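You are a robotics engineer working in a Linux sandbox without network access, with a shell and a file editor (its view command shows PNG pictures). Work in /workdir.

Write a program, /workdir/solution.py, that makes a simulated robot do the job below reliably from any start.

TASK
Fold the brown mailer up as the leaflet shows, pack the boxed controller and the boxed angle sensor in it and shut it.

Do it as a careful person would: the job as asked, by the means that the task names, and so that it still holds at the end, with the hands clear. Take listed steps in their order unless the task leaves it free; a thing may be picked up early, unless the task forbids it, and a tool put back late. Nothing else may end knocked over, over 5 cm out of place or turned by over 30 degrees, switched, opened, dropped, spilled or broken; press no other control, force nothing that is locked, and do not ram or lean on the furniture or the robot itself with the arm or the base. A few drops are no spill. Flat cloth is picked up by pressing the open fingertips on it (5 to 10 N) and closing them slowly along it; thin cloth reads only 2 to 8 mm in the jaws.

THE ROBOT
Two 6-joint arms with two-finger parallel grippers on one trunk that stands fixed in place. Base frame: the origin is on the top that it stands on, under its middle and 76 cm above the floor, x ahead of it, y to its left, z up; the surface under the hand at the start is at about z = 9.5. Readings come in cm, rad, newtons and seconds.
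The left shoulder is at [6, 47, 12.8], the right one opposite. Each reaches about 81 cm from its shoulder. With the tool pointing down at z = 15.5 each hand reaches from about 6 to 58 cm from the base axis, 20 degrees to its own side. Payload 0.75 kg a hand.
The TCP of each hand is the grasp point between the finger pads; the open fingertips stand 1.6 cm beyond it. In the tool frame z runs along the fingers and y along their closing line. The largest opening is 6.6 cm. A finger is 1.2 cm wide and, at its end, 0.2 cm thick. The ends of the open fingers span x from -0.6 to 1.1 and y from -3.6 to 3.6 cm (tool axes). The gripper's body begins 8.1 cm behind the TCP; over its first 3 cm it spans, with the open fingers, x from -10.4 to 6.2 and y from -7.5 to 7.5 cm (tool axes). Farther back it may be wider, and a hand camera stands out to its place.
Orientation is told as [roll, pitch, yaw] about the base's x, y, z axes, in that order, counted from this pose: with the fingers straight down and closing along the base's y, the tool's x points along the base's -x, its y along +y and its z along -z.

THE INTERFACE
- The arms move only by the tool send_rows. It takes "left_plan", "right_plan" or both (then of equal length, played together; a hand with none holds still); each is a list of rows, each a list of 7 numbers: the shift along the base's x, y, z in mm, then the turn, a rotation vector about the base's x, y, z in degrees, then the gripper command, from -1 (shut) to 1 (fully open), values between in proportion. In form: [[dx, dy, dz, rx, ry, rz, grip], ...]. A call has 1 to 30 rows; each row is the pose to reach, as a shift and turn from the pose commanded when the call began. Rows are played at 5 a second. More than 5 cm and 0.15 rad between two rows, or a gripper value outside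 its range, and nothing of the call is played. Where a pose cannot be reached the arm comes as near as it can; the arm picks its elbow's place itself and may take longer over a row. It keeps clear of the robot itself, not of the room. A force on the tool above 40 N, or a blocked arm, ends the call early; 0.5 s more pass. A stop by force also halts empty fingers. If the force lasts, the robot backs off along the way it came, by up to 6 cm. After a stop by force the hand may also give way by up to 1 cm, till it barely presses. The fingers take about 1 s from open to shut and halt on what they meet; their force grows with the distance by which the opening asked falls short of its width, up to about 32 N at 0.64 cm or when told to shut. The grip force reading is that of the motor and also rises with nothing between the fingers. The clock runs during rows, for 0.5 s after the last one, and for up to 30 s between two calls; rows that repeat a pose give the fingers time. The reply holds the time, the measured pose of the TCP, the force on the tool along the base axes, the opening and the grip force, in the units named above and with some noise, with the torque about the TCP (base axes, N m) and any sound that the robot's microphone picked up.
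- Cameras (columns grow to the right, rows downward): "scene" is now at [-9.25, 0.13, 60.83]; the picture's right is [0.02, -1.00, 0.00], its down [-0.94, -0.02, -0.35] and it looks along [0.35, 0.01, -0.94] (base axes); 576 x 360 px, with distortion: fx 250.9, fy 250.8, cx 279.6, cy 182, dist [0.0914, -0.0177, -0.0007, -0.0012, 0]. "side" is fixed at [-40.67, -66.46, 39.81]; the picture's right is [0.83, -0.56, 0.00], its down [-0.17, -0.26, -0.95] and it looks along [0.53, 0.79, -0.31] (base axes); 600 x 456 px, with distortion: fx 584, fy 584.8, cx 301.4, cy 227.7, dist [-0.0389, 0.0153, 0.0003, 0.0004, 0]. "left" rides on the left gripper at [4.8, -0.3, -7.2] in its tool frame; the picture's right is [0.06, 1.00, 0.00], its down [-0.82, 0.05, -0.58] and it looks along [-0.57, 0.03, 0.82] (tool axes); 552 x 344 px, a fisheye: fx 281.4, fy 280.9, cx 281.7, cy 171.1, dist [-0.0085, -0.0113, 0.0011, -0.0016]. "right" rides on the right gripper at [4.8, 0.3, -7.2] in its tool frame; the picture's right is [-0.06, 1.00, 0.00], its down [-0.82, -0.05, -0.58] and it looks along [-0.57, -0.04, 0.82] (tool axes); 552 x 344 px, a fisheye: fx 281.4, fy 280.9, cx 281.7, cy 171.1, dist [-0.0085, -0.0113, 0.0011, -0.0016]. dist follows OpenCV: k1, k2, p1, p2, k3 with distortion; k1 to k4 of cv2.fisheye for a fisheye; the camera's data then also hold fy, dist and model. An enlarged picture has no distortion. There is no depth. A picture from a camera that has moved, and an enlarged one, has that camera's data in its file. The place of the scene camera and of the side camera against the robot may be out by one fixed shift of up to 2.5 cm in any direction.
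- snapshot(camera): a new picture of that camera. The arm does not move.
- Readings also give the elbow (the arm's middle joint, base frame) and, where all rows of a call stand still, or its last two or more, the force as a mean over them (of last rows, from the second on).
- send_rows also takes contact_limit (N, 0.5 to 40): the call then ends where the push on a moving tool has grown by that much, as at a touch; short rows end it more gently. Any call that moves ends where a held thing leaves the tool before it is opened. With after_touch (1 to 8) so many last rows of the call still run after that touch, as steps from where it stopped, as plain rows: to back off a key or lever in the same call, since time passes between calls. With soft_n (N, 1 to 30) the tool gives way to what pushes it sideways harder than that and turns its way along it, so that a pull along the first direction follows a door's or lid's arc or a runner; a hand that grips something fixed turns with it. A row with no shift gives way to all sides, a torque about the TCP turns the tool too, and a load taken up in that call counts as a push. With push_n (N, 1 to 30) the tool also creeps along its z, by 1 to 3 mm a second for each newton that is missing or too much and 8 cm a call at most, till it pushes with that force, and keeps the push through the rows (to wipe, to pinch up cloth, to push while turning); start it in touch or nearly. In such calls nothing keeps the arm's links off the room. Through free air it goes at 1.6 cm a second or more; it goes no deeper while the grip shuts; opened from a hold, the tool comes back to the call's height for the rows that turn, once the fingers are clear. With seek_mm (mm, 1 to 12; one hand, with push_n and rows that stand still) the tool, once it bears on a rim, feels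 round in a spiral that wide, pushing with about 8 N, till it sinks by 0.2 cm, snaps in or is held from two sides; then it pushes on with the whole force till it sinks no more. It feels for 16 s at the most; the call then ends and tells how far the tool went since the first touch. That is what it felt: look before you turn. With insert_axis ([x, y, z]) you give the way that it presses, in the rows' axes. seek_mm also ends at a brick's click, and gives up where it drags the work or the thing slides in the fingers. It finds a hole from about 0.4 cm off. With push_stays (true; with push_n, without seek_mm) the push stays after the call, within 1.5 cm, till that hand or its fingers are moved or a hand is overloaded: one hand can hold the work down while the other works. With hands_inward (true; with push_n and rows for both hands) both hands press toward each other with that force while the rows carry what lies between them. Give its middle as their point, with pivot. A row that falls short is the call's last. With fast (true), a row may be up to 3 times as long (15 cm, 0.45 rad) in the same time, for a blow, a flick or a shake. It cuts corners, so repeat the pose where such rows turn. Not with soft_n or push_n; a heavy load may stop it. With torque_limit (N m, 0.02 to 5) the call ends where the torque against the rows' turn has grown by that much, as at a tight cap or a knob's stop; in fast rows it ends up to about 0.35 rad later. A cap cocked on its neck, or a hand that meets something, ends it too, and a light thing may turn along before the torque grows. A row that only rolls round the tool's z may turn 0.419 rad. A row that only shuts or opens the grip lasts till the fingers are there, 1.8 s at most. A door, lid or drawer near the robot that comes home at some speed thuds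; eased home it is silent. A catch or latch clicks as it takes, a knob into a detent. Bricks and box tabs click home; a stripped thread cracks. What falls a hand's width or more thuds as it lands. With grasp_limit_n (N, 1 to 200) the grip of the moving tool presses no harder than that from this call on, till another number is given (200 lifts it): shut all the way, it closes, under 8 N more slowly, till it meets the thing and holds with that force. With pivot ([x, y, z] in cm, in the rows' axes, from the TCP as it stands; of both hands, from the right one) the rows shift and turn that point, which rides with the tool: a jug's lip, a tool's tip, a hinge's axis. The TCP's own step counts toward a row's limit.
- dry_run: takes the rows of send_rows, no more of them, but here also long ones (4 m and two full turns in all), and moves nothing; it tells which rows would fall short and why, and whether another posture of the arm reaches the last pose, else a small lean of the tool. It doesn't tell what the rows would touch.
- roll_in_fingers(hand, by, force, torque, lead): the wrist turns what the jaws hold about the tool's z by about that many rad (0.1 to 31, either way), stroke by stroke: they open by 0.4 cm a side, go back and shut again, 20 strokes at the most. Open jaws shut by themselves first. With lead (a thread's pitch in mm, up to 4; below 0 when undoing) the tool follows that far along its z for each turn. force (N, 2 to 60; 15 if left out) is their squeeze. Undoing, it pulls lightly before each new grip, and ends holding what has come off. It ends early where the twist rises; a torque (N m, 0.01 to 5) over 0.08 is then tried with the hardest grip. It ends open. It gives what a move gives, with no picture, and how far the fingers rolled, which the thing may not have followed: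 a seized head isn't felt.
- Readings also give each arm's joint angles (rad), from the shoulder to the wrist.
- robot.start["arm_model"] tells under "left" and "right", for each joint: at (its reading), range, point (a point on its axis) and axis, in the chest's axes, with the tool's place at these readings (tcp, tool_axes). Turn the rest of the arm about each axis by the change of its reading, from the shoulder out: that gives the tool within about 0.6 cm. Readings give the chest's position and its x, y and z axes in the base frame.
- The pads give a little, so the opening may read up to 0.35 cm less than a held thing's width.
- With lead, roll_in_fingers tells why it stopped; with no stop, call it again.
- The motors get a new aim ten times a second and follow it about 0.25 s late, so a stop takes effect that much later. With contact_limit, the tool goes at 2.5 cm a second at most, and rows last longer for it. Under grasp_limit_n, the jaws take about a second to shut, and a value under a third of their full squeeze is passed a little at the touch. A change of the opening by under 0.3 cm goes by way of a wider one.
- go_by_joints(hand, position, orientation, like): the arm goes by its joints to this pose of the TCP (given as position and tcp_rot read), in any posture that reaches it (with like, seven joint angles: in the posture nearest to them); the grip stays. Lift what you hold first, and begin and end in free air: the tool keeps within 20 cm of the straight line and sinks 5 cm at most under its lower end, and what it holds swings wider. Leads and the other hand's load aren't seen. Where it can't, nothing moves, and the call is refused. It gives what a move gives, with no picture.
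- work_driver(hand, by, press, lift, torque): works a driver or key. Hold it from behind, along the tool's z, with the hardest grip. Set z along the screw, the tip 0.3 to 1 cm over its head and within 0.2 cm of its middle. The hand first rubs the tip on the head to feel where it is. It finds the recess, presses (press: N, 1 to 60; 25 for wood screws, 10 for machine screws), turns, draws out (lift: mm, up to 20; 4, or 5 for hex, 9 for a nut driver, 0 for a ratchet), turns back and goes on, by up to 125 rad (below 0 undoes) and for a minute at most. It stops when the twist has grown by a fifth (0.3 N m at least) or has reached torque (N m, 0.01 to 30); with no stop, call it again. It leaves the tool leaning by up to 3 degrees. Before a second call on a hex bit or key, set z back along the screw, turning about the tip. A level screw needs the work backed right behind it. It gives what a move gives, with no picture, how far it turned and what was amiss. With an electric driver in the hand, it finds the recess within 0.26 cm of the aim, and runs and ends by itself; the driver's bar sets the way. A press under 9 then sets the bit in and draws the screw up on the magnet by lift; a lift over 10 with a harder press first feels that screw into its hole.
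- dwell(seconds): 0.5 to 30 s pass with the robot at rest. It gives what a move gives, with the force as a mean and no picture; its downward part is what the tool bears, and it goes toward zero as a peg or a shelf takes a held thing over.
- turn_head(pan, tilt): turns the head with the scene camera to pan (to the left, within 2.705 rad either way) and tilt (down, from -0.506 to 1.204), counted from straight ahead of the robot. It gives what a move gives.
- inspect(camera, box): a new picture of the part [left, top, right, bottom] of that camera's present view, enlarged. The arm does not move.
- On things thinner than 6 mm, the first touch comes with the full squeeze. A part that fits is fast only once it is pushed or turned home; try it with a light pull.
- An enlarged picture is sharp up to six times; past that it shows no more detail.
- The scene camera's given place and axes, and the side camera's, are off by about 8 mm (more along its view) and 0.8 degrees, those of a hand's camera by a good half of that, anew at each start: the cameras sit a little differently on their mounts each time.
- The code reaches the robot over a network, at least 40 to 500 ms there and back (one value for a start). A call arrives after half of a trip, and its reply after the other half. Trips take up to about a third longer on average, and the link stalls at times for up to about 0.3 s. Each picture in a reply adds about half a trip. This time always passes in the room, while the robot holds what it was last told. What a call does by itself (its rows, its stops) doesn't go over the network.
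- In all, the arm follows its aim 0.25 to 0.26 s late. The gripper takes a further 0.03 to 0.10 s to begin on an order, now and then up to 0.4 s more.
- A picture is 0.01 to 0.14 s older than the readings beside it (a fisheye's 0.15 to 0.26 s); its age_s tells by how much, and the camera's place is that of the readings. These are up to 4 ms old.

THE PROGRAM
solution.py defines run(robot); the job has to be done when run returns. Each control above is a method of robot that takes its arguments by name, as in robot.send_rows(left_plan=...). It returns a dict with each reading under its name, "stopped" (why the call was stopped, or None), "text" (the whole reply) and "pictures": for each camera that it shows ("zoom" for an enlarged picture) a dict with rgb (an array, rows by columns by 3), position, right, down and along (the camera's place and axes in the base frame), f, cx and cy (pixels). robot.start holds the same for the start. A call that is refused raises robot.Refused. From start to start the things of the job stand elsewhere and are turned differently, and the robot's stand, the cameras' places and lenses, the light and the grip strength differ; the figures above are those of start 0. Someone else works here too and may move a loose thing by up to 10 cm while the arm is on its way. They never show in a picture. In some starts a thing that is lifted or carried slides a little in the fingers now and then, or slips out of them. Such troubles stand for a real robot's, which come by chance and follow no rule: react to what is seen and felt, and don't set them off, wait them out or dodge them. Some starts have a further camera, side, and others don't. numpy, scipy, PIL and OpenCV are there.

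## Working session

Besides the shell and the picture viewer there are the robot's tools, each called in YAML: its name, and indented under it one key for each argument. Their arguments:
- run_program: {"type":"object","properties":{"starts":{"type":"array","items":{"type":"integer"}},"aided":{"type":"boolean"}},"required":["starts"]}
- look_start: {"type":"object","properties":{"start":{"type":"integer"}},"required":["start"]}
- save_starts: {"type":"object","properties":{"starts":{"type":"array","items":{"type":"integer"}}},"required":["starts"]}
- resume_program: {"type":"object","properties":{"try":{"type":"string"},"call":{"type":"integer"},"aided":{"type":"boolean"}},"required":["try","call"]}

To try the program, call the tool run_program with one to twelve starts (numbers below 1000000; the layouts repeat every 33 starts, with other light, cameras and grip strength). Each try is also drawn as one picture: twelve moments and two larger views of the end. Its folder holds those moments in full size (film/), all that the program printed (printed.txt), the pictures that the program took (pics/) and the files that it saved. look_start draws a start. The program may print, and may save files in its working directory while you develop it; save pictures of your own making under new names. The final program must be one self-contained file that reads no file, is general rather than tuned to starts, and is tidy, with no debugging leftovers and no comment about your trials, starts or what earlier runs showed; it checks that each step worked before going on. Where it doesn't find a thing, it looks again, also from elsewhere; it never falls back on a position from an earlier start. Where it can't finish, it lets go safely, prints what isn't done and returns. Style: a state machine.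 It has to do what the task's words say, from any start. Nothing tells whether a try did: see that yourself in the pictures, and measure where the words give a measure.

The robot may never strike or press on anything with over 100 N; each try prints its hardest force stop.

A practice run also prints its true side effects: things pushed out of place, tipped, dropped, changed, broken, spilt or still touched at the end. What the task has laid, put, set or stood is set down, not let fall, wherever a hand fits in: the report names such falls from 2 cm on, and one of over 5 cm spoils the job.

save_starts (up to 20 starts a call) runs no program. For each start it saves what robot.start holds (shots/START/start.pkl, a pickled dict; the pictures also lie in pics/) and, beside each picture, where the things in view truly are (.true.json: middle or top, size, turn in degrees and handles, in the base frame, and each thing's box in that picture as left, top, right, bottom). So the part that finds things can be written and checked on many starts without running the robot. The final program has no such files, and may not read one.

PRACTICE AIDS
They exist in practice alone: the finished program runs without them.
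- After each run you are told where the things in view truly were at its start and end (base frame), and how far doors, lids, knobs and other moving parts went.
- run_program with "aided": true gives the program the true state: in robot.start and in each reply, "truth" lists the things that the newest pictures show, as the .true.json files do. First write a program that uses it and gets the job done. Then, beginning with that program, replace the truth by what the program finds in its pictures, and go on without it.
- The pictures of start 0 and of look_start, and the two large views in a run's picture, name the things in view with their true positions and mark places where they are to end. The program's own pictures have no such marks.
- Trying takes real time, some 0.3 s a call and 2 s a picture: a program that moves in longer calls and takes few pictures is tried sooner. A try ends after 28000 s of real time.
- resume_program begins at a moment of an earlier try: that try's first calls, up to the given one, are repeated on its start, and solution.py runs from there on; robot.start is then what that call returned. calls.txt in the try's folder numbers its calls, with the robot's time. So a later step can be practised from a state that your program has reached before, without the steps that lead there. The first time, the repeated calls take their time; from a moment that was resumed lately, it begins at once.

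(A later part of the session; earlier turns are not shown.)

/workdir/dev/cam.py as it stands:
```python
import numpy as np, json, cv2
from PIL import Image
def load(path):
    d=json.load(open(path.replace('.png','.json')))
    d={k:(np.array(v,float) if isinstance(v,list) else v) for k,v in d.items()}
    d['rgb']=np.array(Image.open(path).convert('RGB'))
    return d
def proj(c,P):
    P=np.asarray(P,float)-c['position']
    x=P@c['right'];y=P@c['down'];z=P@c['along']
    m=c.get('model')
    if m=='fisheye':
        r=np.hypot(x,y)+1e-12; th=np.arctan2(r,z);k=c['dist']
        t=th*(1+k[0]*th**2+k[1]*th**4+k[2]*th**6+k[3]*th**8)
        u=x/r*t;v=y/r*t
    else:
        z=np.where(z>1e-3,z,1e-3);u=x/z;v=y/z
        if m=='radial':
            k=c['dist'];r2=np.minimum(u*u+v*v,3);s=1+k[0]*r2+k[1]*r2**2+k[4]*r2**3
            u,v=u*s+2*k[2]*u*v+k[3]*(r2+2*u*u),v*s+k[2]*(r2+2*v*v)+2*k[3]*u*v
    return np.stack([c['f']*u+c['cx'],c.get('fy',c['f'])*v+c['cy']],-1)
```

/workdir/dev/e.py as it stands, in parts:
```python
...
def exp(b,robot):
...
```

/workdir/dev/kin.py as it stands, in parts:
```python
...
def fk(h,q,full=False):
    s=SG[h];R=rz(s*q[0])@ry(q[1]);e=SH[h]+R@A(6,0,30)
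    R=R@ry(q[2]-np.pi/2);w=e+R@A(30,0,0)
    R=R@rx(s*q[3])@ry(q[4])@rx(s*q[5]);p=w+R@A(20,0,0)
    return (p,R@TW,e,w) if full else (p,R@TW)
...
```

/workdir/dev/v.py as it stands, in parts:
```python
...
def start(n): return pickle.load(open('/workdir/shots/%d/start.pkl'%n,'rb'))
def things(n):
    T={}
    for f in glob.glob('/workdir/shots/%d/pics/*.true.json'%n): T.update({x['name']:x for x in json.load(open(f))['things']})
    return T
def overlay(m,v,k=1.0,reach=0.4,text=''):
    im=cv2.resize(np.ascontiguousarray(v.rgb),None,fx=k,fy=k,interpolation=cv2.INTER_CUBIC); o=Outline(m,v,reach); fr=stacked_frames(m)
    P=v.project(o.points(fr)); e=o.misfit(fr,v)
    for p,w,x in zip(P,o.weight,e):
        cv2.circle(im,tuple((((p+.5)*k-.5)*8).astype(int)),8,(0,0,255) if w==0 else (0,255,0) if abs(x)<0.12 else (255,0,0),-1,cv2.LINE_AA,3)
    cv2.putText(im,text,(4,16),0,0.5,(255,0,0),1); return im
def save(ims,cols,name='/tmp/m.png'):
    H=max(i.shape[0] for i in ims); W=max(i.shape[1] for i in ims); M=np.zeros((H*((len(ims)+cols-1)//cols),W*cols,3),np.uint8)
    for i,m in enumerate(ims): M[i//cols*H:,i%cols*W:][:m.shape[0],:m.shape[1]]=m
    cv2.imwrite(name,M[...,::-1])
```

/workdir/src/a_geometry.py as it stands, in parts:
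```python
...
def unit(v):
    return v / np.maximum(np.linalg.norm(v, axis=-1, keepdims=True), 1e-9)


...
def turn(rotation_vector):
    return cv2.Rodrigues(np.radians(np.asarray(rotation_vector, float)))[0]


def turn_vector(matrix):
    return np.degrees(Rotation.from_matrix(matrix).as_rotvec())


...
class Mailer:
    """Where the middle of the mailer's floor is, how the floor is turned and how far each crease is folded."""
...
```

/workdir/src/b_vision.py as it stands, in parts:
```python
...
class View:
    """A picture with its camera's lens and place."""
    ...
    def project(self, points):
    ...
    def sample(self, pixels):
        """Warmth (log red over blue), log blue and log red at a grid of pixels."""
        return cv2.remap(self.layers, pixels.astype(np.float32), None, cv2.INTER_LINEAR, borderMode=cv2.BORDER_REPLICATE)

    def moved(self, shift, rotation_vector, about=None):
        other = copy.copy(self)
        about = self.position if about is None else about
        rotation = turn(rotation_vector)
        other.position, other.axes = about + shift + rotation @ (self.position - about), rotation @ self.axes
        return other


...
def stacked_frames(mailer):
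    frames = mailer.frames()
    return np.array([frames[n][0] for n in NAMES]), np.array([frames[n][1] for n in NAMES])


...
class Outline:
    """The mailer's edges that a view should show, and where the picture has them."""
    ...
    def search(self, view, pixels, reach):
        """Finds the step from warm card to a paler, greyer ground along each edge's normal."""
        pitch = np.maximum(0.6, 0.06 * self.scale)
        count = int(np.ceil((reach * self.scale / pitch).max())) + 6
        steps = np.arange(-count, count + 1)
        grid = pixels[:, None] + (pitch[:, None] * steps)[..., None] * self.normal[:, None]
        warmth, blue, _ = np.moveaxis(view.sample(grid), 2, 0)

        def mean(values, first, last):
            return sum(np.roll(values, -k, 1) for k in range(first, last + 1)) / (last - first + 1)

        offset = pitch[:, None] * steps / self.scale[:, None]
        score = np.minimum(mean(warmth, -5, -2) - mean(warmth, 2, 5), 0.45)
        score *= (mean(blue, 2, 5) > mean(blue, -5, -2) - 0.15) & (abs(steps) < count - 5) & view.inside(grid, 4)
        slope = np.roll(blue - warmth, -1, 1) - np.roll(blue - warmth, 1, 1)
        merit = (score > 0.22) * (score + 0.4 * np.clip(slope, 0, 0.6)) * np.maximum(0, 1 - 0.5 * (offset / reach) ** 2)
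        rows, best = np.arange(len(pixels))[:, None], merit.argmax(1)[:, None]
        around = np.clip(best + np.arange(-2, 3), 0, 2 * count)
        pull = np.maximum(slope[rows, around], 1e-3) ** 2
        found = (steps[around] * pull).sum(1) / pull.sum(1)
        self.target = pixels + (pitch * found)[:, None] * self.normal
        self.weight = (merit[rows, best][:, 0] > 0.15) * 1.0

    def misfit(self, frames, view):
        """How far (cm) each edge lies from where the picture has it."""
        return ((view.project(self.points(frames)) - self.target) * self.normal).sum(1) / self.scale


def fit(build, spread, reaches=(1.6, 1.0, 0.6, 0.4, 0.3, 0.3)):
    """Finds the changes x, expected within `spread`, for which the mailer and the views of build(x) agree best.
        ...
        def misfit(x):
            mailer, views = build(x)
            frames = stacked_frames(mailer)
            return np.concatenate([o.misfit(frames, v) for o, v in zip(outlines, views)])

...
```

View /tmp/m.png

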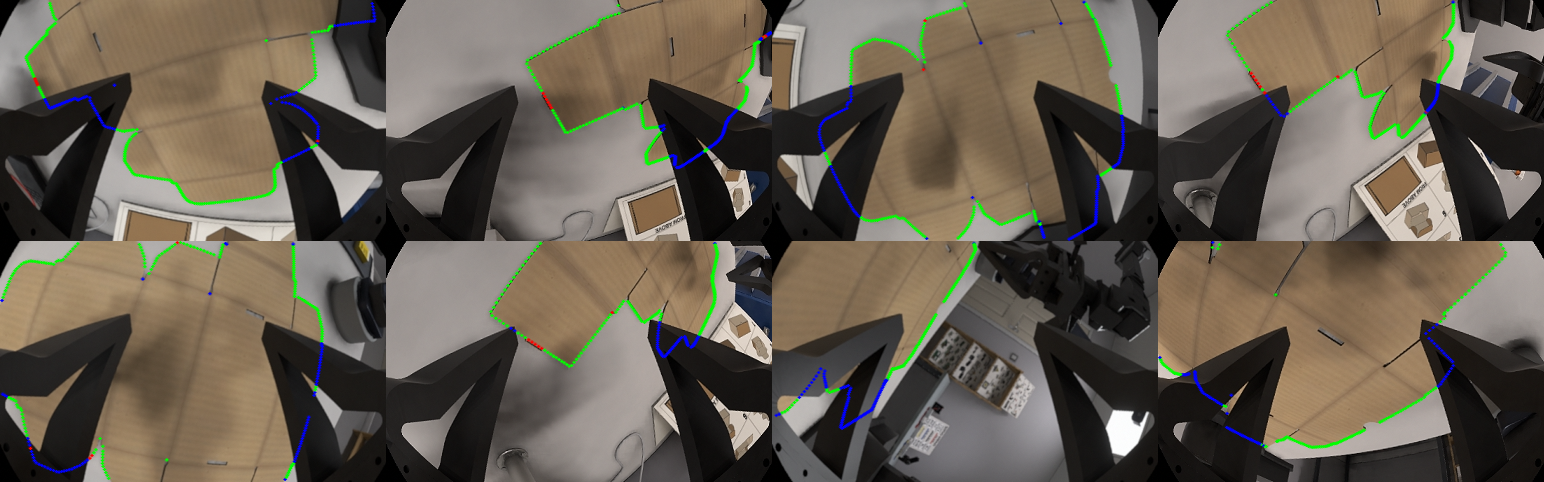

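```bash
cd /workdir; cat > /tmp/t3.py <<'EOF'
exec(open('/workdir/dev/v.py').read())
from scipy.optimize import least_squares
A=vec; exec(open('/workdir/dev/kin.py').read())
def coarse(m,v,about,TZ):
    best=None
    for r in (-6,0,6):
        v0=v.moved(vec(0,0,0),r*TZ,about)
        x,s,a=fit(lambda x:(m,[v0.moved(x[:3],x[3:],about)]),[1,1,1,4,4,4],(2.5,2,1.5,1.2,.8,.5,.4,.3))
        if best is None or a>best[2]: best=(v0.moved(x[:3],x[3:],about),s,a)
    return best
D={}
for n in (18,6,1,21):
    L,pics,tr=pickle.load(open('runs/020_start%d/cal.pkl'%n,'rb'))
    t=things(n)['brown mailer']; m=Mailer(t['centre'],t['yaw'])
    for i,(h,p,(P,R)) in enumerate(pics):
        q=[l for l in L if l[0]==h and np.allclose(l[4][0],P)][-1][5]
        v=View(p); w,s,a=coarse(m,v,P,R[:,2])
        D.setdefault((n,h),[]).append((q,P,R,v.position,v.axes,w.position,w.axes,s))
pickle.dump(D,open('/tmp/cal.pkl','wb'))
EOF
python3 /tmp/t3.py; cat > /tmp/t4.py <<'EOF'
exec(open('/workdir/dev/v.py').read())
from scipy.optimize import least_squares
A=vec; exec(open('/workdir/dev/kin.py').read())
D=pickle.load(open('/tmp/cal.pkl','rb'))
for (n,h),L in D.items():
    def res(x,pr=True):
        o=[]
        for q,P,R,cp,ca,wp,wa,s in L:
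            p0,R0_=fk(h,q); p1,R1=fk(h,q+np.radians(x[:6])); Rt=R1@R0_.T@R; Pt=P+p1-p0
            c=Pt+Rt@(R.T@(cp-P)+x[6:9]); ax=Rt@turn(x[9:12])@R.T@ca
            e=turn_vector(wa@ax.T); d=(wp+wa@ca.T@(P-cp))-(c+ax@ca.T@(P-cp))
            o+=[*(d/np.maximum(s[:3],.05)),*(e/np.maximum(s[3:],.15))] if pr else [np.r_[d,e]]
        return np.r_[o,x/np.r_[[4]*6,[.4]*3,[.5]*3]] if pr else np.array(o)
    r=least_squares(res,np.zeros(12)); print(n,h,'dq',r.x[:6],'mount',r.x[6:],'cost %.1f'%r.cost); print(res(r.x,False))
print([ (l[0]) for l in D[(18,'left')]])
EOF
python3 /tmp/t4.py
```

```text
18 left dq [-2.02  0.99 -0.97  1.21  2.71 -1.78] mount [-0.61  0.12  0.23 -0.45  0.19 -0.01] cost 31.2
[[ 0.06  0.14 -0.01 -0.54  0.34 -0.2 ]
 [ 0.   -0.08  0.01  0.02 -0.03 -0.1 ]
 [ 0.07  0.03 -0.02 -0.27  0.36 -0.29]
 [ 0.15 -0.07  0.01  1.04  0.87 -1.03]]
18 right dq [ 1.37  0.95 -0.4  -3.57 -1.28 -2.83] mount [-0.16  0.07  0.15  0.06 -0.5  -0.05] cost 5.4
[[-0.05 -0.   -0.   -0.12  0.14 -0.04]
 [ 0.    0.02 -0.03  0.08 -0.19 -0.05]
 [ 0.03 -0.01 -0.   -0.01 -0.1  -0.11]
 [-0.01  0.04  0.03 -0.15 -0.11  0.04]]
6 left dq [ 1.56 -0.03 -0.05 -2.74 -0.3   3.03] mount [ 0.17  0.17 -0.47  0.22  0.16 -0.08] cost 10.4
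[[-0.05 -0.12  0.05  0.36 -0.1   0.17]
 [-0.01  0.05 -0.02  0.04 -0.07  0.03]
 [-0.05 -0.04 -0.    0.04 -0.24  0.09]
 [ 0.04  0.29 -0.02 -0.48 -0.22  0.42]]
6 right dq [-0.56 -0.17 -0.18  2.04  0.43  2.06] mount [ 0.02 -0.23 -0.2  -0.02 -0.62  0.06] cost 3.4
[[ 0.04  0.01  0.06 -0.02 -0.01 -0.07]
 [-0.02 -0.01 -0.08  0.13  0.    0.04]
 [-0.02 -0.    0.02 -0.04  0.05  0.03]
 [-0.   -0.02 -0.02  0.13  0.04  0.01]]
1 left dq [-1.08  0.57 -0.64 -0.3   2.32 -2.21] mount [ 0.07 -0.15 -0.43 -0.51  0.12  0.05] cost 24.5
[[ 0.04  0.14 -0.01 -0.45  0.38 -0.17]
 [ 0.06 -0.02 -0.01  0.05  0.09 -0.1 ]
 [ 0.04  0.01  0.03 -0.15  0.29 -0.25]
 [-0.17  0.11 -0.23  0.82  0.96 -0.68]]
1 right dq [ 0.11 -0.44  0.86  1.2  -2.1   0.3 ] mount [-0.11 -0.01  0.23  0.05  0.31  0.  ] cost 1.4
[[-0.   -0.    0.04 -0.04  0.01 -0.01]
 [-0.01  0.01 -0.03  0.06 -0.02  0.05]
 [ 0.02 -0.02 -0.    0.04  0.1  -0.04]
 [-0.   -0.   -0.02  0.05 -0.02  0.  ]]
21 left dq [ 0.99  1.28 -0.74 -3.6  -0.11  2.39] mount [-0.22 -0.    0.73 -0.19 -0.27 -0.06] cost 16.3
[[ 0.07  0.01 -0.01 -0.12  0.06 -0.08]
 [-0.06 -0.04  0.02 -0.05  0.07 -0.07]
 [ 0.08  0.06 -0.01  0.02  0.2  -0.16]
 [ 0.18 -0.3   0.6   0.63 -0.16  0.03]]
21 right dq [ 0.66 -0.31  0.2  -1.   -0.97  2.96] mount [ 0.3   0.11 -0.45  0.02 -0.24  0.04] cost 3.1
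[[ 0.03  0.03  0.02 -0.05  0.07 -0.07]
 [-0.02 -0.02 -0.05  0.05 -0.08 -0.01]
 [-0.01  0.01  0.01 -0.    0.02  0.05]
 [-0.   -0.02  0.01  0.04  0.05  0.  ]]
[array([ 1.18, -0.42,  2.41,  0.08,  1.  ,  1.14]), array([ 0.85, -0.37,  2.43,  0.5 ,  0.75,  2.11]), array([ 1.06, -0.53,  2.71,  0.44,  0.29,  2.92]), array([0.26, 0.24, 2.2 , 0.88, 1.59, 2.56])]
```

```bash
cd /workdir; cat > /tmp/t5.py <<'EOF'
exec(open('/workdir/dev/v.py').read())
R0=np.diag([-1.,1,-1]); ims=[]
for n in (18,6,1,21):
    L,pics,tr=pickle.load(open('runs/020_start%d/cal.pkl'%n,'rb'))
    h,p,(P,R)=pics[1]; v=View(p); k=4
    im=cv2.resize(np.ascontiguousarray(v.rgb),None,fx=k,fy=k,interpolation=cv2.INTER_CUBIC); im=(255*(im/255.)**.6).astype(np.uint8)
    for s in(1,-1):
        for x in(-.55,.55):
            for y in(3.3,3.5):
                q=v.project(P+R@vec(x,s*y,1.6)); cv2.circle(im,tuple(((q+.5)*k).astype(int)),3,(255,0,0),-1)
    ims.append(np.hstack([im[85*k:175*k,135*k:215*k],im[85*k:175*k,345*k:425*k]]))
    if n==18: ims0=overlay(Mailer((100,100),0),v,1.15)
save(ims,2)
EOF
python3 /tmp/t5.py
```

```text
(no output)
```

View /tmp/m.png

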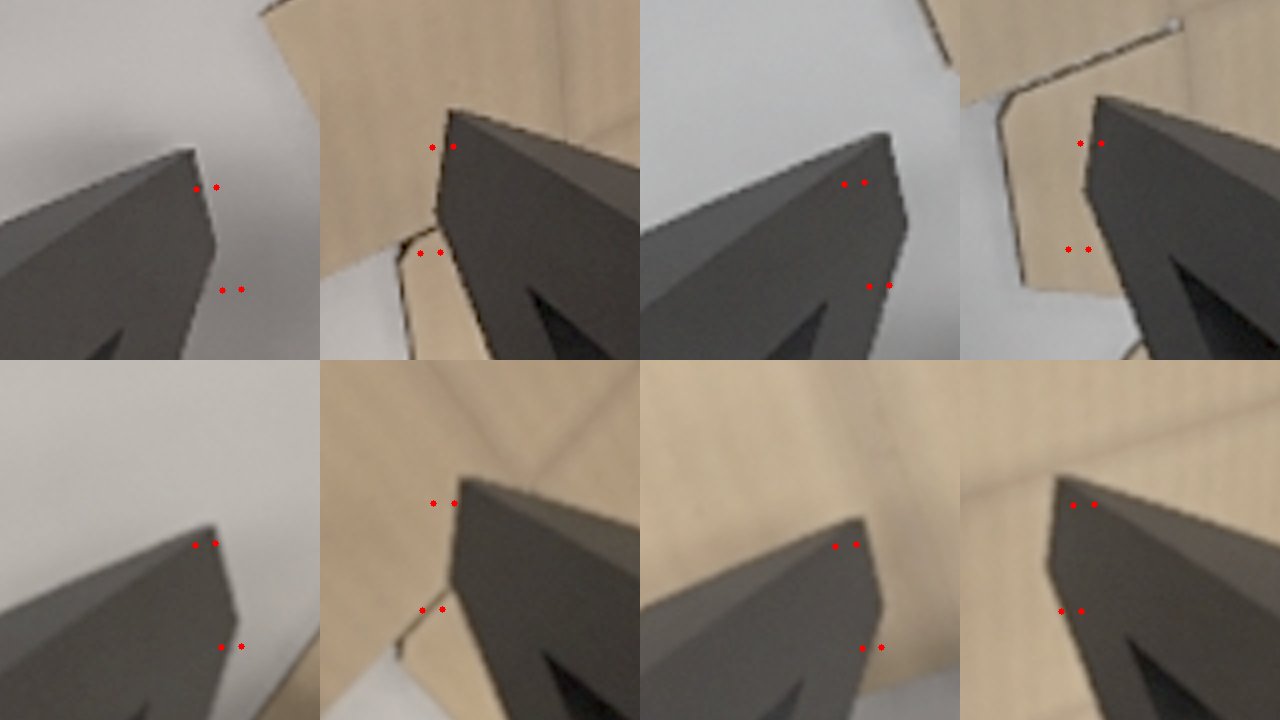

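```bash
cd /workdir; cat > /tmp/t6.py <<'EOF'
exec(open('/workdir/dev/v.py').read())
from scipy.optimize import least_squares
R0=np.diag([-1.,1,-1])
V=[]
for n in range(33):
    st=start(n)
    for h in('left','right'):
        v=View(st['pictures'][h]); P=np.array(st[h+'_position']); R=Rotation.from_euler('xyz',st[h+'_tcp_rot']).as_matrix()@R0
        v.position=(v.position-P)@R; v.axes=R.T@v.axes; V.append((n,h,v,st[h+'_grip_width']))
print(np.mean([v[3] for v in V]),np.std([v[3] for v in V])); 
for h in('left','right'): print(h,np.mean([v[2].position for v in V if v[1]==h],0),np.std([v[2].position for v in V if v[1]==h],0),np.mean([v[2].axes for v in V if v[1]==h],0).round(4).tolist())
def pts(g):
    A_,B_,C_,D_=vec(g[0],3.3,g[1]),vec(g[2],3.3,g[3]),vec(g[4],3.3,-1),vec(g[5],4.6,-1)
    A2=A_+0.15*Y; P=[];T=[]
    for s in(1,-1):
        m=vec(1,s,1)
        for a,b,n in((D_,A2,10),(A_,B_,8),(B_,C_,10)):
            for t in np.linspace(.15,.85,n): P.append((a+t*(b-a))*m); T.append(unit(b-a)*m*s)
    return np.array(P),np.array(T)
def search(v,P,T,reach):
    p=v.project(P); n=unit(v.project(P+.05*T)-p)@[[0,1],[-1,0]]*SG
    st=np.arange(-reach-6,reach+7); b=v.sample(p[:,None]+st[:,None]*n[:,None])[...,2]
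    mean=lambda a,c:sum(np.roll(b,-k,1) for k in range(a,c+1))/(c-a+1)
    sc=np.minimum(mean(1,3)-mean(-3,-1),.8)*(mean(-5,-2)<4.6)*(abs(st)<=reach)*(1-.4*(st/reach)**2); i=sc.argmax(1)[:,None]; r=np.arange(len(p))[:,None]
    e=np.exp(b); sl=np.roll(e,-1,1)-np.roll(e,1,1); ar=i+np.arange(-2,3); w=np.maximum(sl[r,ar],1e-3)**2; f=(st[ar]*w).sum(1)/w.sum(1)
    return p+f[:,None]*n,n,sc[r,i][:,0]>.3
g=vec(1.0,1.6,-.05,1.6,-1.0,1.8); SG=1
P,T=pts(g); v=V[0][2]; p=v.project(P); n=unit(v.project(P+.05*T)-p)@[[0,1],[-1,0]]
SG=1 if n[12,0]*(v.centre[0]-p[12,0])>0 else -1
Xs=np.zeros((len(V),3))
for it in range(5):
    P,T=pts(g); obs=[]
    for i,(n,h,v,w) in enumerate(V):
        x=Xs[i]*0
        for reach in(28,18,10,5,4):
            tg,nn,ok=search(v.moved(x,np.zeros(3)),P,T,reach)
            x=least_squares(lambda x:np.r_[(((v.project(P-x)-tg)*nn).sum(1))[ok],x/.4],x,loss='cauchy',f_scale=reach/4).x
        Xs[i]=x; e=((v.project(P-x)-tg)*nn).sum(1); obs.append((tg,nn,ok&(abs(e)<2.5)))
    good=[i for i in range(len(V)) if obs[i][2].sum()>44]
    def res(z):
        P,T=pts(z[:6]); x=z[6:].reshape(-1,3)
        return np.r_[np.concatenate([(((V[i][2].project(P-x[k])-obs[i][0])*obs[i][1]).sum(1))[obs[i][2]] for k,i in enumerate(good)]),x.ravel()/.4]
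    r=least_squares(res,np.r_[g,Xs[good].ravel()]); g=r.x[:6]; x=r.x[6:].reshape(-1,3); print(len(good),g,x.mean(0),x.std(0),np.sqrt(np.mean(r.fun**2)))
for i,(n,h,v,w) in enumerate(V):
    if n in(18,6,1,21): print(n,h,Xs[i],obs[i][2].sum())
ims=[]
for i in good[:4]:
    v=V[i][2]; im=cv2.resize(np.ascontiguousarray(v.rgb),None,fx=2,fy=2); 
    for q in v.project(pts(g)[0]-Xs[i]): cv2.circle(im,tuple(((q+.5)*2).astype(int)),1,(255,0,0),-1)
    ims.append(im[140:460,200:900])
save(ims,2)
EOF
python3 /tmp/t6.py
```

```text
6.6033333333333335 0.015109031348264176
left [ 4.74 -0.3  -7.09] [0.08 0.08 0.02] [[0.06, -0.8167, -0.5739], [0.9982, 0.0489, 0.0347], [-0.0003, -0.5749, 0.8182]]
right [ 4.75  0.28 -7.2 ] [0.04 0.04 0.02] [[-0.06, -0.8166, -0.5741], [0.9982, -0.0492, -0.0343], [-0.0002, -0.5752, 0.818]]Traceback (most recent call last):
  File "/tmp/t6.py", line 43, in <module>
    r=least_squares(res,np.r_[g,Xs[good].ravel()]); g=r.x[:6]; x=r.x[6:].reshape(-1,3); print(len(good),g,x.mean(0),x.std(0),np.sqrt(np.mean(r.fun**2)))
    return func(*args, **kwargs)
    vector_fun = VectorFunction(
        fun_wrapped,
    ...<6 lines>...
        workers=workers
    )
    self._update_fun()
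    ~~~~~~~~~~~~~~~~^^
    self.f = self.fun_wrapped(xp_copy(self.x))
             ~~~~~~~~~~~~~~~~^^^^^^^^^^^^^^^^^
    return np.atleast_1d(self.fun(x))
                         ~~~~~~~~^^^
    return self.f(x, *self.args, **self.kwargs)
           ~~~~~~^^^^^^^^^^^^^^^^^^^^^^^^^^^^^^
  File "/tmp/t6.py", line 42, in res
    return np.r_[np.concatenate([(((V[i][2].project(P-x[k])-obs[i][0])*obs[i][1]).sum(1))[obs[i][2]] for k,i in enumerate(good)]),x.ravel()/.4]
                 ~~~~~~~~~~~~~~^^^^^^^^^^^^^^^^^^^^^^^^^^^^^^^^^^^^^^^^^^^^^^^^^^^^^^^^^^^^^^^^^^^^^^^^^^^^^^^^^^^^^^^^^^^^^^^^^^
ValueError: need at least one array to concatenate
```

View /tmp/m.png

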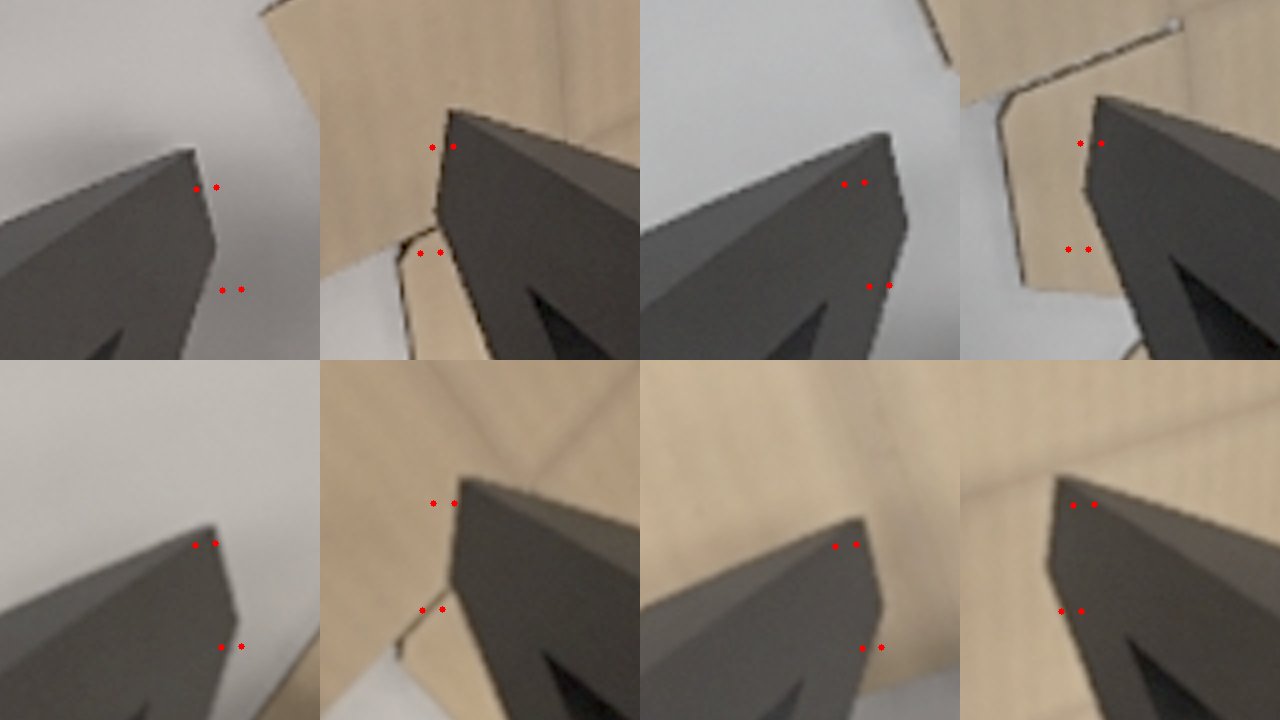

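```bash
cd /workdir; sed -i 's/good=\[i for i in range(len(V)) if obs\[i\]\[2\].sum()>44\]/cnt=np.array([o[2].sum() for o in obs]); print(np.percentile(cnt,[10,50,90])); good=[i for i in range(len(V)) if cnt[i]>=np.percentile(cnt,30)]/' /tmp/t6.py; python3 /tmp/t6.py
```

```text
6.6033333333333335 0.015109031348264176
left [ 4.74 -0.3  -7.09] [0.08 0.08 0.02] [[0.06, -0.8167, -0.5739], [0.9982, 0.0489, 0.0347], [-0.0003, -0.5749, 0.8182]]
right [ 4.75  0.28 -7.2 ] [0.04 0.04 0.02] [[-0.06, -0.8166, -0.5741], [0.9982, -0.0492, -0.0343], [-0.0002, -0.5752, 0.818]]
[27. 31. 34.]
57 [ 0.85  1.61 -0.2   1.58 -1.03  1.45] [-0.    0.12 -0.02] [0.34 0.24 0.4 ] 0.7047698801035073
[35.  40.  42.5]
48 [ 0.91  1.67 -0.02  1.67 -0.8   1.45] [-0.    0.12  0.02] [0.35 0.24 0.41] 0.5174619147178974
[44. 53. 55.]
46 [ 0.9   1.63 -0.1   1.65 -0.55  1.42] [0.   0.1  0.01] [0.37 0.26 0.4 ] 0.4627194866117164
[45. 55. 56.]
48 [ 0.9   1.63 -0.1   1.64 -0.55  1.42] [-0.    0.11  0.02] [0.36 0.26 0.41] 0.4556836413967216
[45.  54.5 56. ]
46 [ 0.92  1.64 -0.08  1.65 -0.54  1.45] [-0.    0.11  0.03] [0.38 0.26 0.4 ] 0.4641913780176361
1 left [ 0.32 -0.37 -0.5 ] 56
1 right [ 0.02 -0.19  0.29] 56
6 left [ 0.34  0.11 -0.57] 56
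6 right [ 0.04 -0.22 -0.35] 54
18 left [-0.49 -0.05  0.13] 55
18 right [-0.2   0.03  0.33] 54
21 left [-0.16 -0.17  0.58] 56
21 right [ 0.27  0.02 -0.42] 45
```

View /tmp/m.png

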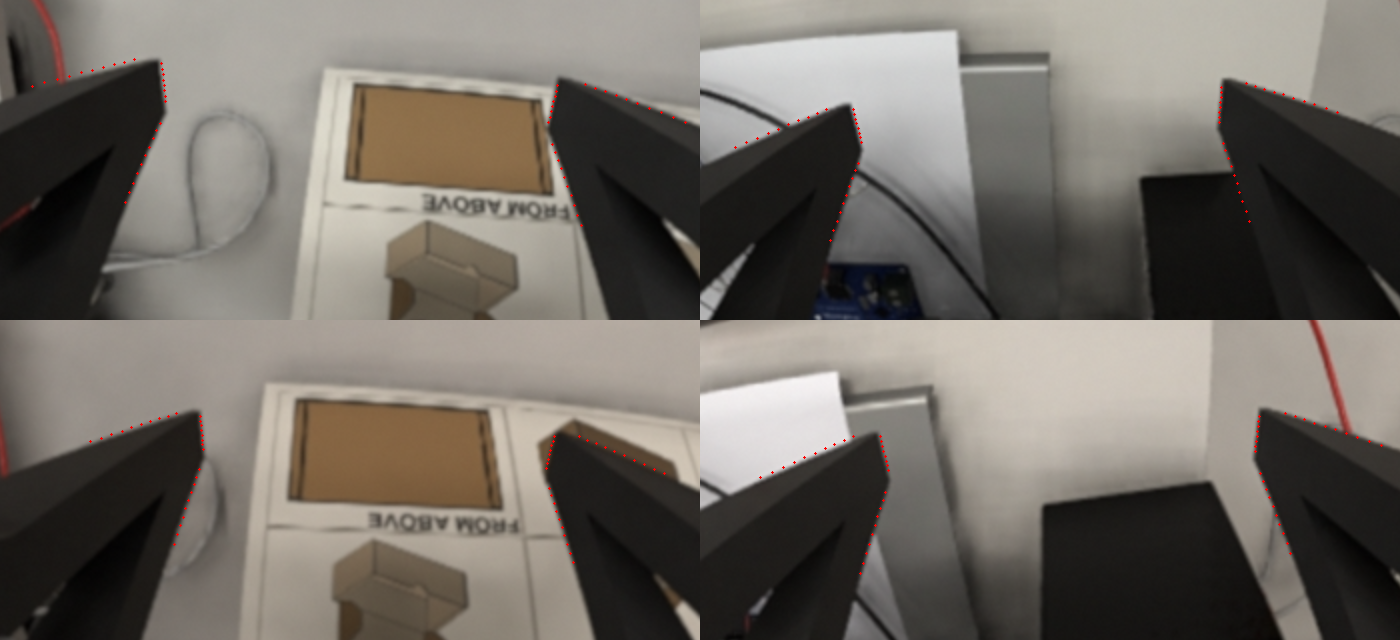

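```bash
cd /workdir; python3 - <<'EOF'
s=open('src/b_vision.py').read()
s=s.replace("""        pull = np.maximum(slope[rows, around], 1e-3) ** 2
        found = (steps[around] * pull).sum(1) / pull.sum(1)
""","""        rise = np.roll(np.exp(blue), -1, 1) - np.roll(np.exp(blue), 1, 1)
        pull = np.maximum(rise[rows, around], 1) ** 2
        found = (steps[around] * pull).sum(1) / pull.sum(1)
""").replace("around = np.clip(best + np.arange(-2, 3), 0, 2 * count)","around = np.clip(best + np.arange(-2, 5), 0, 2 * count)")
open('src/b_vision.py','w').write(s)
EOF
cat > /tmp/t1.py <<'EOF'
exec(open('/workdir/dev/v.py').read())
Xs=[]
for n in range(33):
    t=things(n)['brown mailer']; m=Mailer(t['centre'],t['yaw']); v=View(start(n)['pictures']['scene'])
    x,s,a=fit(lambda x:(m,[v.moved(x[:3],x[3:])]),[2,2,2,1,1,1],(3,2,1.2,.8,.5,.4,.3)); Xs.append(x)
print(np.mean(Xs,0),np.std(Xs,0))
EOF
python3 /tmp/t1.py; python3 /tmp/t3.py; python3 /tmp/t4.py | grep dq; cat runs/026_start13/log.txt | head -30
```

```text
[ 0.32  0.07  0.62 -0.22  0.13  0.  ] [0.73 0.67 0.73 0.4  0.42 0.7 ]
18 left dq [-1.97  0.96 -0.94  1.17  2.69 -1.69] mount [-0.62  0.12  0.27 -0.42  0.19 -0.01] cost 29.5
18 right dq [ 1.38  1.06 -0.55 -3.59 -1.19 -2.82] mount [-0.17  0.06  0.15  0.07 -0.51 -0.05] cost 6.4
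6 left dq [ 1.6  -0.03 -0.03 -2.74 -0.32  3.06] mount [ 0.16  0.18 -0.43  0.25  0.14 -0.08] cost 13.2
6 right dq [-0.51 -0.07 -0.29  1.97  0.48  2.15] mount [ 0.03 -0.2  -0.22  0.04 -0.68  0.06] cost 3.3
1 left dq [-1.08  0.54 -0.62 -0.28  2.34 -2.27] mount [ 0.03 -0.14 -0.38 -0.48  0.15  0.05] cost 20.6
1 right dq [ 0.15 -0.29  0.67  1.15 -2.    0.36] mount [-0.13 -0.02  0.21  0.05  0.32  0.01] cost 1.4
21 left dq [ 1.08  1.44 -0.81 -3.62 -0.14  2.46] mount [-0.22  0.02  0.72 -0.15 -0.28 -0.06] cost 18.4
21 right dq [ 0.67 -0.36  0.21 -1.05 -0.95  2.97] mount [ 0.3   0.13 -0.37  0.07 -0.27  0.04] cost 3.2
12 down l tip [ 4.85 21.88  0.14] err [-0.07 -0.04 -1.06] F [0.3, -0.8, 1.3] w 0.0
14 dragged l tip [-4.4  21.37 -0.06] err [ 0.16 -0.23 -1.26] F [2.6, 2.4, 2.9] w 0.0
16 lifted l tip [-4.66 21.66  6.49] err [-0.1   0.06 -1.51] F [-0.2, 0.2, -1.8] w 0.0
16  TRUTH {'M': ([-1.5, 17.9, 0.1], -82.0, 0)}
21 down l tip [ 0.16 21.19  0.06] err [ 0.09  0.04 -1.14] F [0.3, 0.0, 1.7] w 0.0
22 dragged l tip [-4.53 21.44 -0.04] err [ 0.12 -0.32 -1.24] F [4.8, 2.9, 9.5] w 0.0
24 lifted l tip [-4.72 21.83  6.48] err [-0.07  0.07 -1.52] F [0.1, -0.3, -2.3] w 0.0
24  TRUTH {'M': ([-4.2, 17.8, 0.1], -81.0, 0)}
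28 down l tip [-2.62 21.06  0.02] err [ 0.08 -0.01 -1.18] F [-0.1, -0.4, 0.9] w 0.0
30 dragged l tip [-4.63 21.82 -0.06] err [ 0.1  -0.1  -1.26] F [1.1, -2.4, 3.6] w 0.0
31 lifted l tip [-4.77 21.99  6.64] err [-0.04  0.07 -1.36] F [-0.2, -0.4, -1.5] w 0.0
32  TRUTH {'M': ([-5.2, 18.1, 0.1], -81.0, 0)}
43 grip l tip [-12.71  19.33   2.77] err [ 0.25 -0.07  0.05] F [-1.8, -0.6, -1.1] w 0.3
43 grip TRUTH {'M': ([-3.5, 17.6, 0.6], -83.0, 3), 'front wall': 33.4, 'right outer wall': 1.4, 'back wall': 2.7}
45 at l tip [-12.68  19.33   2.79] err [ 0.28 -0.07  0.07] F [-1.0, -1.2, -0.7] w 0.27
45 at45 TRUTH {'M': ([-3.6, 17.6, 0.5], -83.0, 3), 'front wall': 34.8, 'right outer wall': 1.5, 'back wall': 2.3}
48 rel45 TRUTH {'M': ([-2.8, 17.6, 0.1], -84.0, 0), 'front wall': 15.5}
53 at l tip [-9.12 19.48  3.65] err [0.02 0.03 0.07] F [-2.3, -3.4, -1.0] w 0.0
53 at70 TRUTH {'M': ([0.0, 17.6, 0.1], -85.0, 0), 'front wall': 15.3}
55 rel70 TRUTH {'M': ([0.0, 17.6, 0.1], -85.0, 0), 'front wall': 15.3}
55 later TRUTH {'M': ([0.0, 17.6, 0.1], -85.0, 0), 'front wall': 15.3}
72 at l tip [-4.96 19.83  3.79] err [ 0.09  0.16 -0.01] F [-2.5, -3.3, -1.2] w 0.0
72 at90 TRUTH {'M': ([0.2, 17.6, 0.1], -85.0, 0), 'front wall': 11.0}
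86 rel90 TRUTH {'M': ([0.2, 17.6, 0.1], -85.0, 0), 'front wall': 11.0}
94 at l tip [-3.62 19.9   3.57] err [-0.03  0.13 -0.01] F [-0.9, -1.6, 0.8] w 0.02
94 at110 TRUTH {'M': ([0.2, 17.6, 0.1], -85.0, 0), 'front wall': 11.0, 'right back ear': 1.3}
96 rel110 TRUTH {'M': ([0.2, 17.6, 0.1], -85.0, 0), 'front wall': 11.0, 'right back ear': 1.3}
105 at l tip [-2.79 20.01  3.18] err [-0.05  0.16  0.05] F [-0.8, -0.8, 1.1] w 0.0
105 at125 TRUTH {'M': ([0.2, 17.6, 0.1], -85.0, 0), 'front wall': 11.0, 'right back ear': 1.3}
108 rel125 TRUTH {'M': ([0.2, 17.6, 0.1], -85.0, 0), 'front wall': 11.0, 'right back ear': 1.3}
```

```bash
cd /workdir; cat > /tmp/t1.py <<'EOF'
exec(open('/workdir/dev/v.py').read())
def resid(m,v0,x,about=None):
    v=v0.moved(x[:3],x[3:],about); o=Outline(m,v,.3); fr=stacked_frames(m); e=o.misfit(fr,v)
    J=np.array([(o.misfit(fr,v0.moved((x+.01*d)[:3],(x+.01*d)[3:],about))-e)/.01 for d in np.eye(6)]).T
    k=(o.weight>0)&(abs(e)<.15); s=np.linalg.lstsq(np.c_[J,np.ones(len(e))][k],-e[k],rcond=None)[0]
    return s,o,e+J@s[:6]+s[6],k
S=[];E={}
for n in range(33):
    t=things(n)['brown mailer']; m=Mailer(t['centre'],t['yaw']); v=View(start(n)['pictures']['scene'])
    x,s,a=fit(lambda x:(m,[v.moved(x[:3],x[3:])]),[2,2,2,1,1,1],(3,2,1.2,.8,.5,.4,.3)); s,o,e,k=resid(m,v,x); S.append(s)
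print(np.mean(S,0),np.std(S,0))
m=Mailer((-1.5,17.9),-82); 
for f,m in (('002_scene',Mailer(things(13)['brown mailer']['centre'],things(13)['brown mailer']['yaw'])),('014_zoom',Mailer((-1.5,17.9),-82)),('022_zoom',Mailer((-4.2,17.8),-81)),('031_zoom',Mailer((-5.2,18.1),-81))):
    v=View(load('runs/026_start13/pics/%s.png'%f)); x,s,a=fit(lambda x:(m,[v.moved(x[:3],x[3:],m.origin)]),[2,2,2,1,1,1],(3,2,1.2,.8,.5,.4,.3)); print(f,x,s,a,resid(m,v,x,m.origin)[0])
EOF
python3 /tmp/t1.py
```

```text
[ 0.04 -0.01  0.12 -0.02  0.06  0.    0.02] [0.04 0.05 0.06 0.04 0.03 0.02 0.01]
002_scene [-0.44  0.32  1.11  0.23  0.25  0.02] [0.02 0.03 0.08 0.25 0.17 0.08] 360 [-0.01 -0.02  0.08  0.03  0.07  0.03  0.01]
014_zoom [-0.47  0.4   1.28 -0.   -0.03 -0.17] [0.03 0.04 0.23 0.82 0.92 0.11] 115 [-0.1  -0.13  0.48  0.41 -0.54  0.06  0.1 ]
022_zoom [-0.51  0.4   1.31 -0.16 -0.08  0.18] [0.04 0.04 0.14 0.77 0.81 0.13] 99 [-0.07 -0.09  0.43 -0.14 -0.34  0.01  0.08]
031_zoom [-0.43  0.4   1.21  0.06  0.11 -0.09] [0.04 0.04 0.13 0.76 0.77 0.12] 88 [-0.05 -0.07  0.41 -0.56  0.12 -0.    0.06]
```

```bash
cd /workdir; cat > /tmp/t1.py <<'EOF'
exec(open('/workdir/dev/v.py').read())
import itertools
E=[]
for n in range(33):
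    T={x['name']:x for x in json.load(open('shots/%d/pics/000_scene.true.json'%n))['things']}
    t=T['brown mailer']; m=Mailer(t['centre'],t['yaw']); v=View(start(n)['pictures']['scene'])
    x,s,a=fit(lambda x:(m,[v.moved(x[:3],x[3:])]),[2,2,2,1,1,1],(3,2,1.2,.8,.5,.4,.3)); w=v.moved(x[:3],x[3:]); e=[]
    for k in('brown mailer','boxed controller','boxed angle sensor'):
        t=T[k]; P=np.array(t['centre'])+(np.array(list(itertools.product(*[(-.5,.5)]*3)))*t['size'])@turn(t['yaw']*Z).T; p=w.project(P)
        e+=list(np.r_[p.min(0),p.max(0)]-t['box'])
    E.append(e)
print(np.median(E,0)); print(np.std(E,0))
EOF
python3 /tmp/t1.py
```

```text
[-0.14 -0.27 -0.01 -0.97  0.33 -0.57  0.89 -0.21  0.52 -0.64  0.92 -0.28]
[0.46 0.31 0.34 0.77 0.52 0.67 0.62 0.83 0.47 0.87 0.6  0.71]
```

```bash
cd /workdir; cat > /tmp/t7.py <<'EOF'
exec(open('/workdir/dev/v.py').read())
ims=[]; k=3.0
for n in range(33):
    T=things(n); t=T['brown mailer']; m=Mailer(t['centre'],t['yaw']); v=View(start(n)['pictures']['scene'])
    x,s,a=fit(lambda x:(m,[v.moved(x[:3],x[3:])]),[2,2,2,1,1,1],(3,2,1.2,.8,.5,.4,.3)); w=v.moved(x[:3],x[3:])
    Xg,Yg=np.meshgrid(np.arange(45,-17,-1/k),np.arange(42,-16,-1/k),indexing='ij')
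    im=cv2.remap(np.ascontiguousarray(v.rgb),w.project(np.stack([Xg,Yg,0*Xg],-1)).astype(np.float32),None,cv2.INTER_LINEAR)
    for a in range(-10,45,10):
        for b in range(-10,42,10): cv2.circle(im,(int((42-b)*k),int((45-a)*k)),1 if a or b else 3,(255,0,0),-1)
    cv2.putText(im,str(n),(4,180),0,0.6,(255,0,0),2); ims.append(im)
    print(n,t['centre'][:2],t['yaw'],T.get('black switch box',{}).get('centre'),T.get('black switch box',{}).get('yaw'),start(n)['head pan, tilt'],end=' | ')
save(ims,9)
EOF
python3 /tmp/t7.py
```

```text
0 [3.8, 15.0] -104.0 [28.8, -21.0, 10.5] -90.0 [0.019, 1.211] | 1 [8.9, 17.0] -50.0 [28.8, -21.0, 10.5] -90.0 [0.042, 1.164] | 2 [6.2, 17.6] -96.0 [28.8, -21.0, 10.5] -90.0 [0.473, 1.14] | 3 [2.7, 16.3] -68.0 [28.8, -21.0, 10.5] -90.0 [-0.199, 1.145] | 4 [11.7, 15.1] -122.0 [28.8, -21.0, 10.5] -90.0 [-0.304, 1.182] | 5 [2.4, 15.6] -102.0 None None [-0.108, 1.201] | 6 [10.2, 20.3] -81.0 [28.8, -21.0, 10.5] -90.0 [0.07, 1.164] | 7 [10.7, 18.4] -105.0 [28.8, -21.0, 10.5] -90.0 [-0.054, 1.201] | 8 [6.8, 16.0] -124.0 [28.8, -21.0, 10.5] -90.0 [-0.099, 1.171] | 9 [3.3, 15.7] -115.0 [28.8, -21.0, 10.5] -90.0 [-0.312, 1.201] | 10 [4.6, 16.1] -112.0 None None [-0.3, 1.237] | 11 [8.5, 23.3] -108.0 None None [-0.052, 1.201] | 12 [6.8, 26.4] -91.0 None None [-0.082, 1.201] | 13 [3.3, 18.7] -83.0 None None [-0.307, 1.201] | 14 [3.6, 21.0] -82.0 [28.8, -21.0, 10.5] -90.0 [0.129, 1.201] | 15 [5.7, 24.4] -67.0 [23.8, -16.0, 10.5] -90.0 [0.234, 1.201] | 16 [9.5, 17.4] -93.0 [28.8, -21.0, 10.5] -90.0 [0.195, 1.084] | 17 [15.8, 29.0] -46.0 None None [-0.126, 1.201] | 18 [10.4, 21.0] -68.0 [28.8, -21.0, 10.5] -90.0 [0.166, 1.084] | 19 [0.9, 15.8] -67.0 None None [-0.367, 1.201] | 20 [6.0, 22.7] -51.0 None None [0.319, 1.201] | 21 [12.3, 13.7] -84.0 [28.8, -21.0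, 10.5] -90.0 [-0.103, 1.138] | 22 [10.0, 15.5] -84.0 [28.8, -21.0, 10.5] -90.0 [-0.449, 1.201] | 23 [12.8, 19.5] -120.0 [28.8, -21.0, 10.5] -90.0 [-0.272, 1.201] | 24 [7.1, 28.1] -103.0 [28.8, -11.0, 10.5] -90.0 [0.304, 1.201] | 25 [9.7, 19.6] -77.0 None None [0.056, 1.065] | 26 [11.0, 20.7] -52.0 [28.8, -21.0, 10.5] -90.0 [-0.222, 1.07] | 27 [1.9, 20.2] -61.0 None None [0.08, 1.201] | 28 [2.4, 16.2] -97.0 [28.8, -21.0, 10.5] -90.0 [0.017, 1.201] | 29 [4.8, 17.3] -109.0 [28.8, -21.0, 10.5] -90.0 [-0.075, 1.208] | 30 [6.6, 17.2] -103.0 [28.8, -21.0, 10.5] -90.0 [0.014, 1.171] | 31 [4.6, 21.8] -79.0 [28.8, -21.0, 10.5] -90.0 [-0.061, 1.201] | 32 [6.8, 23.8] -120.0 None None [0.103, 1.201] | 
```

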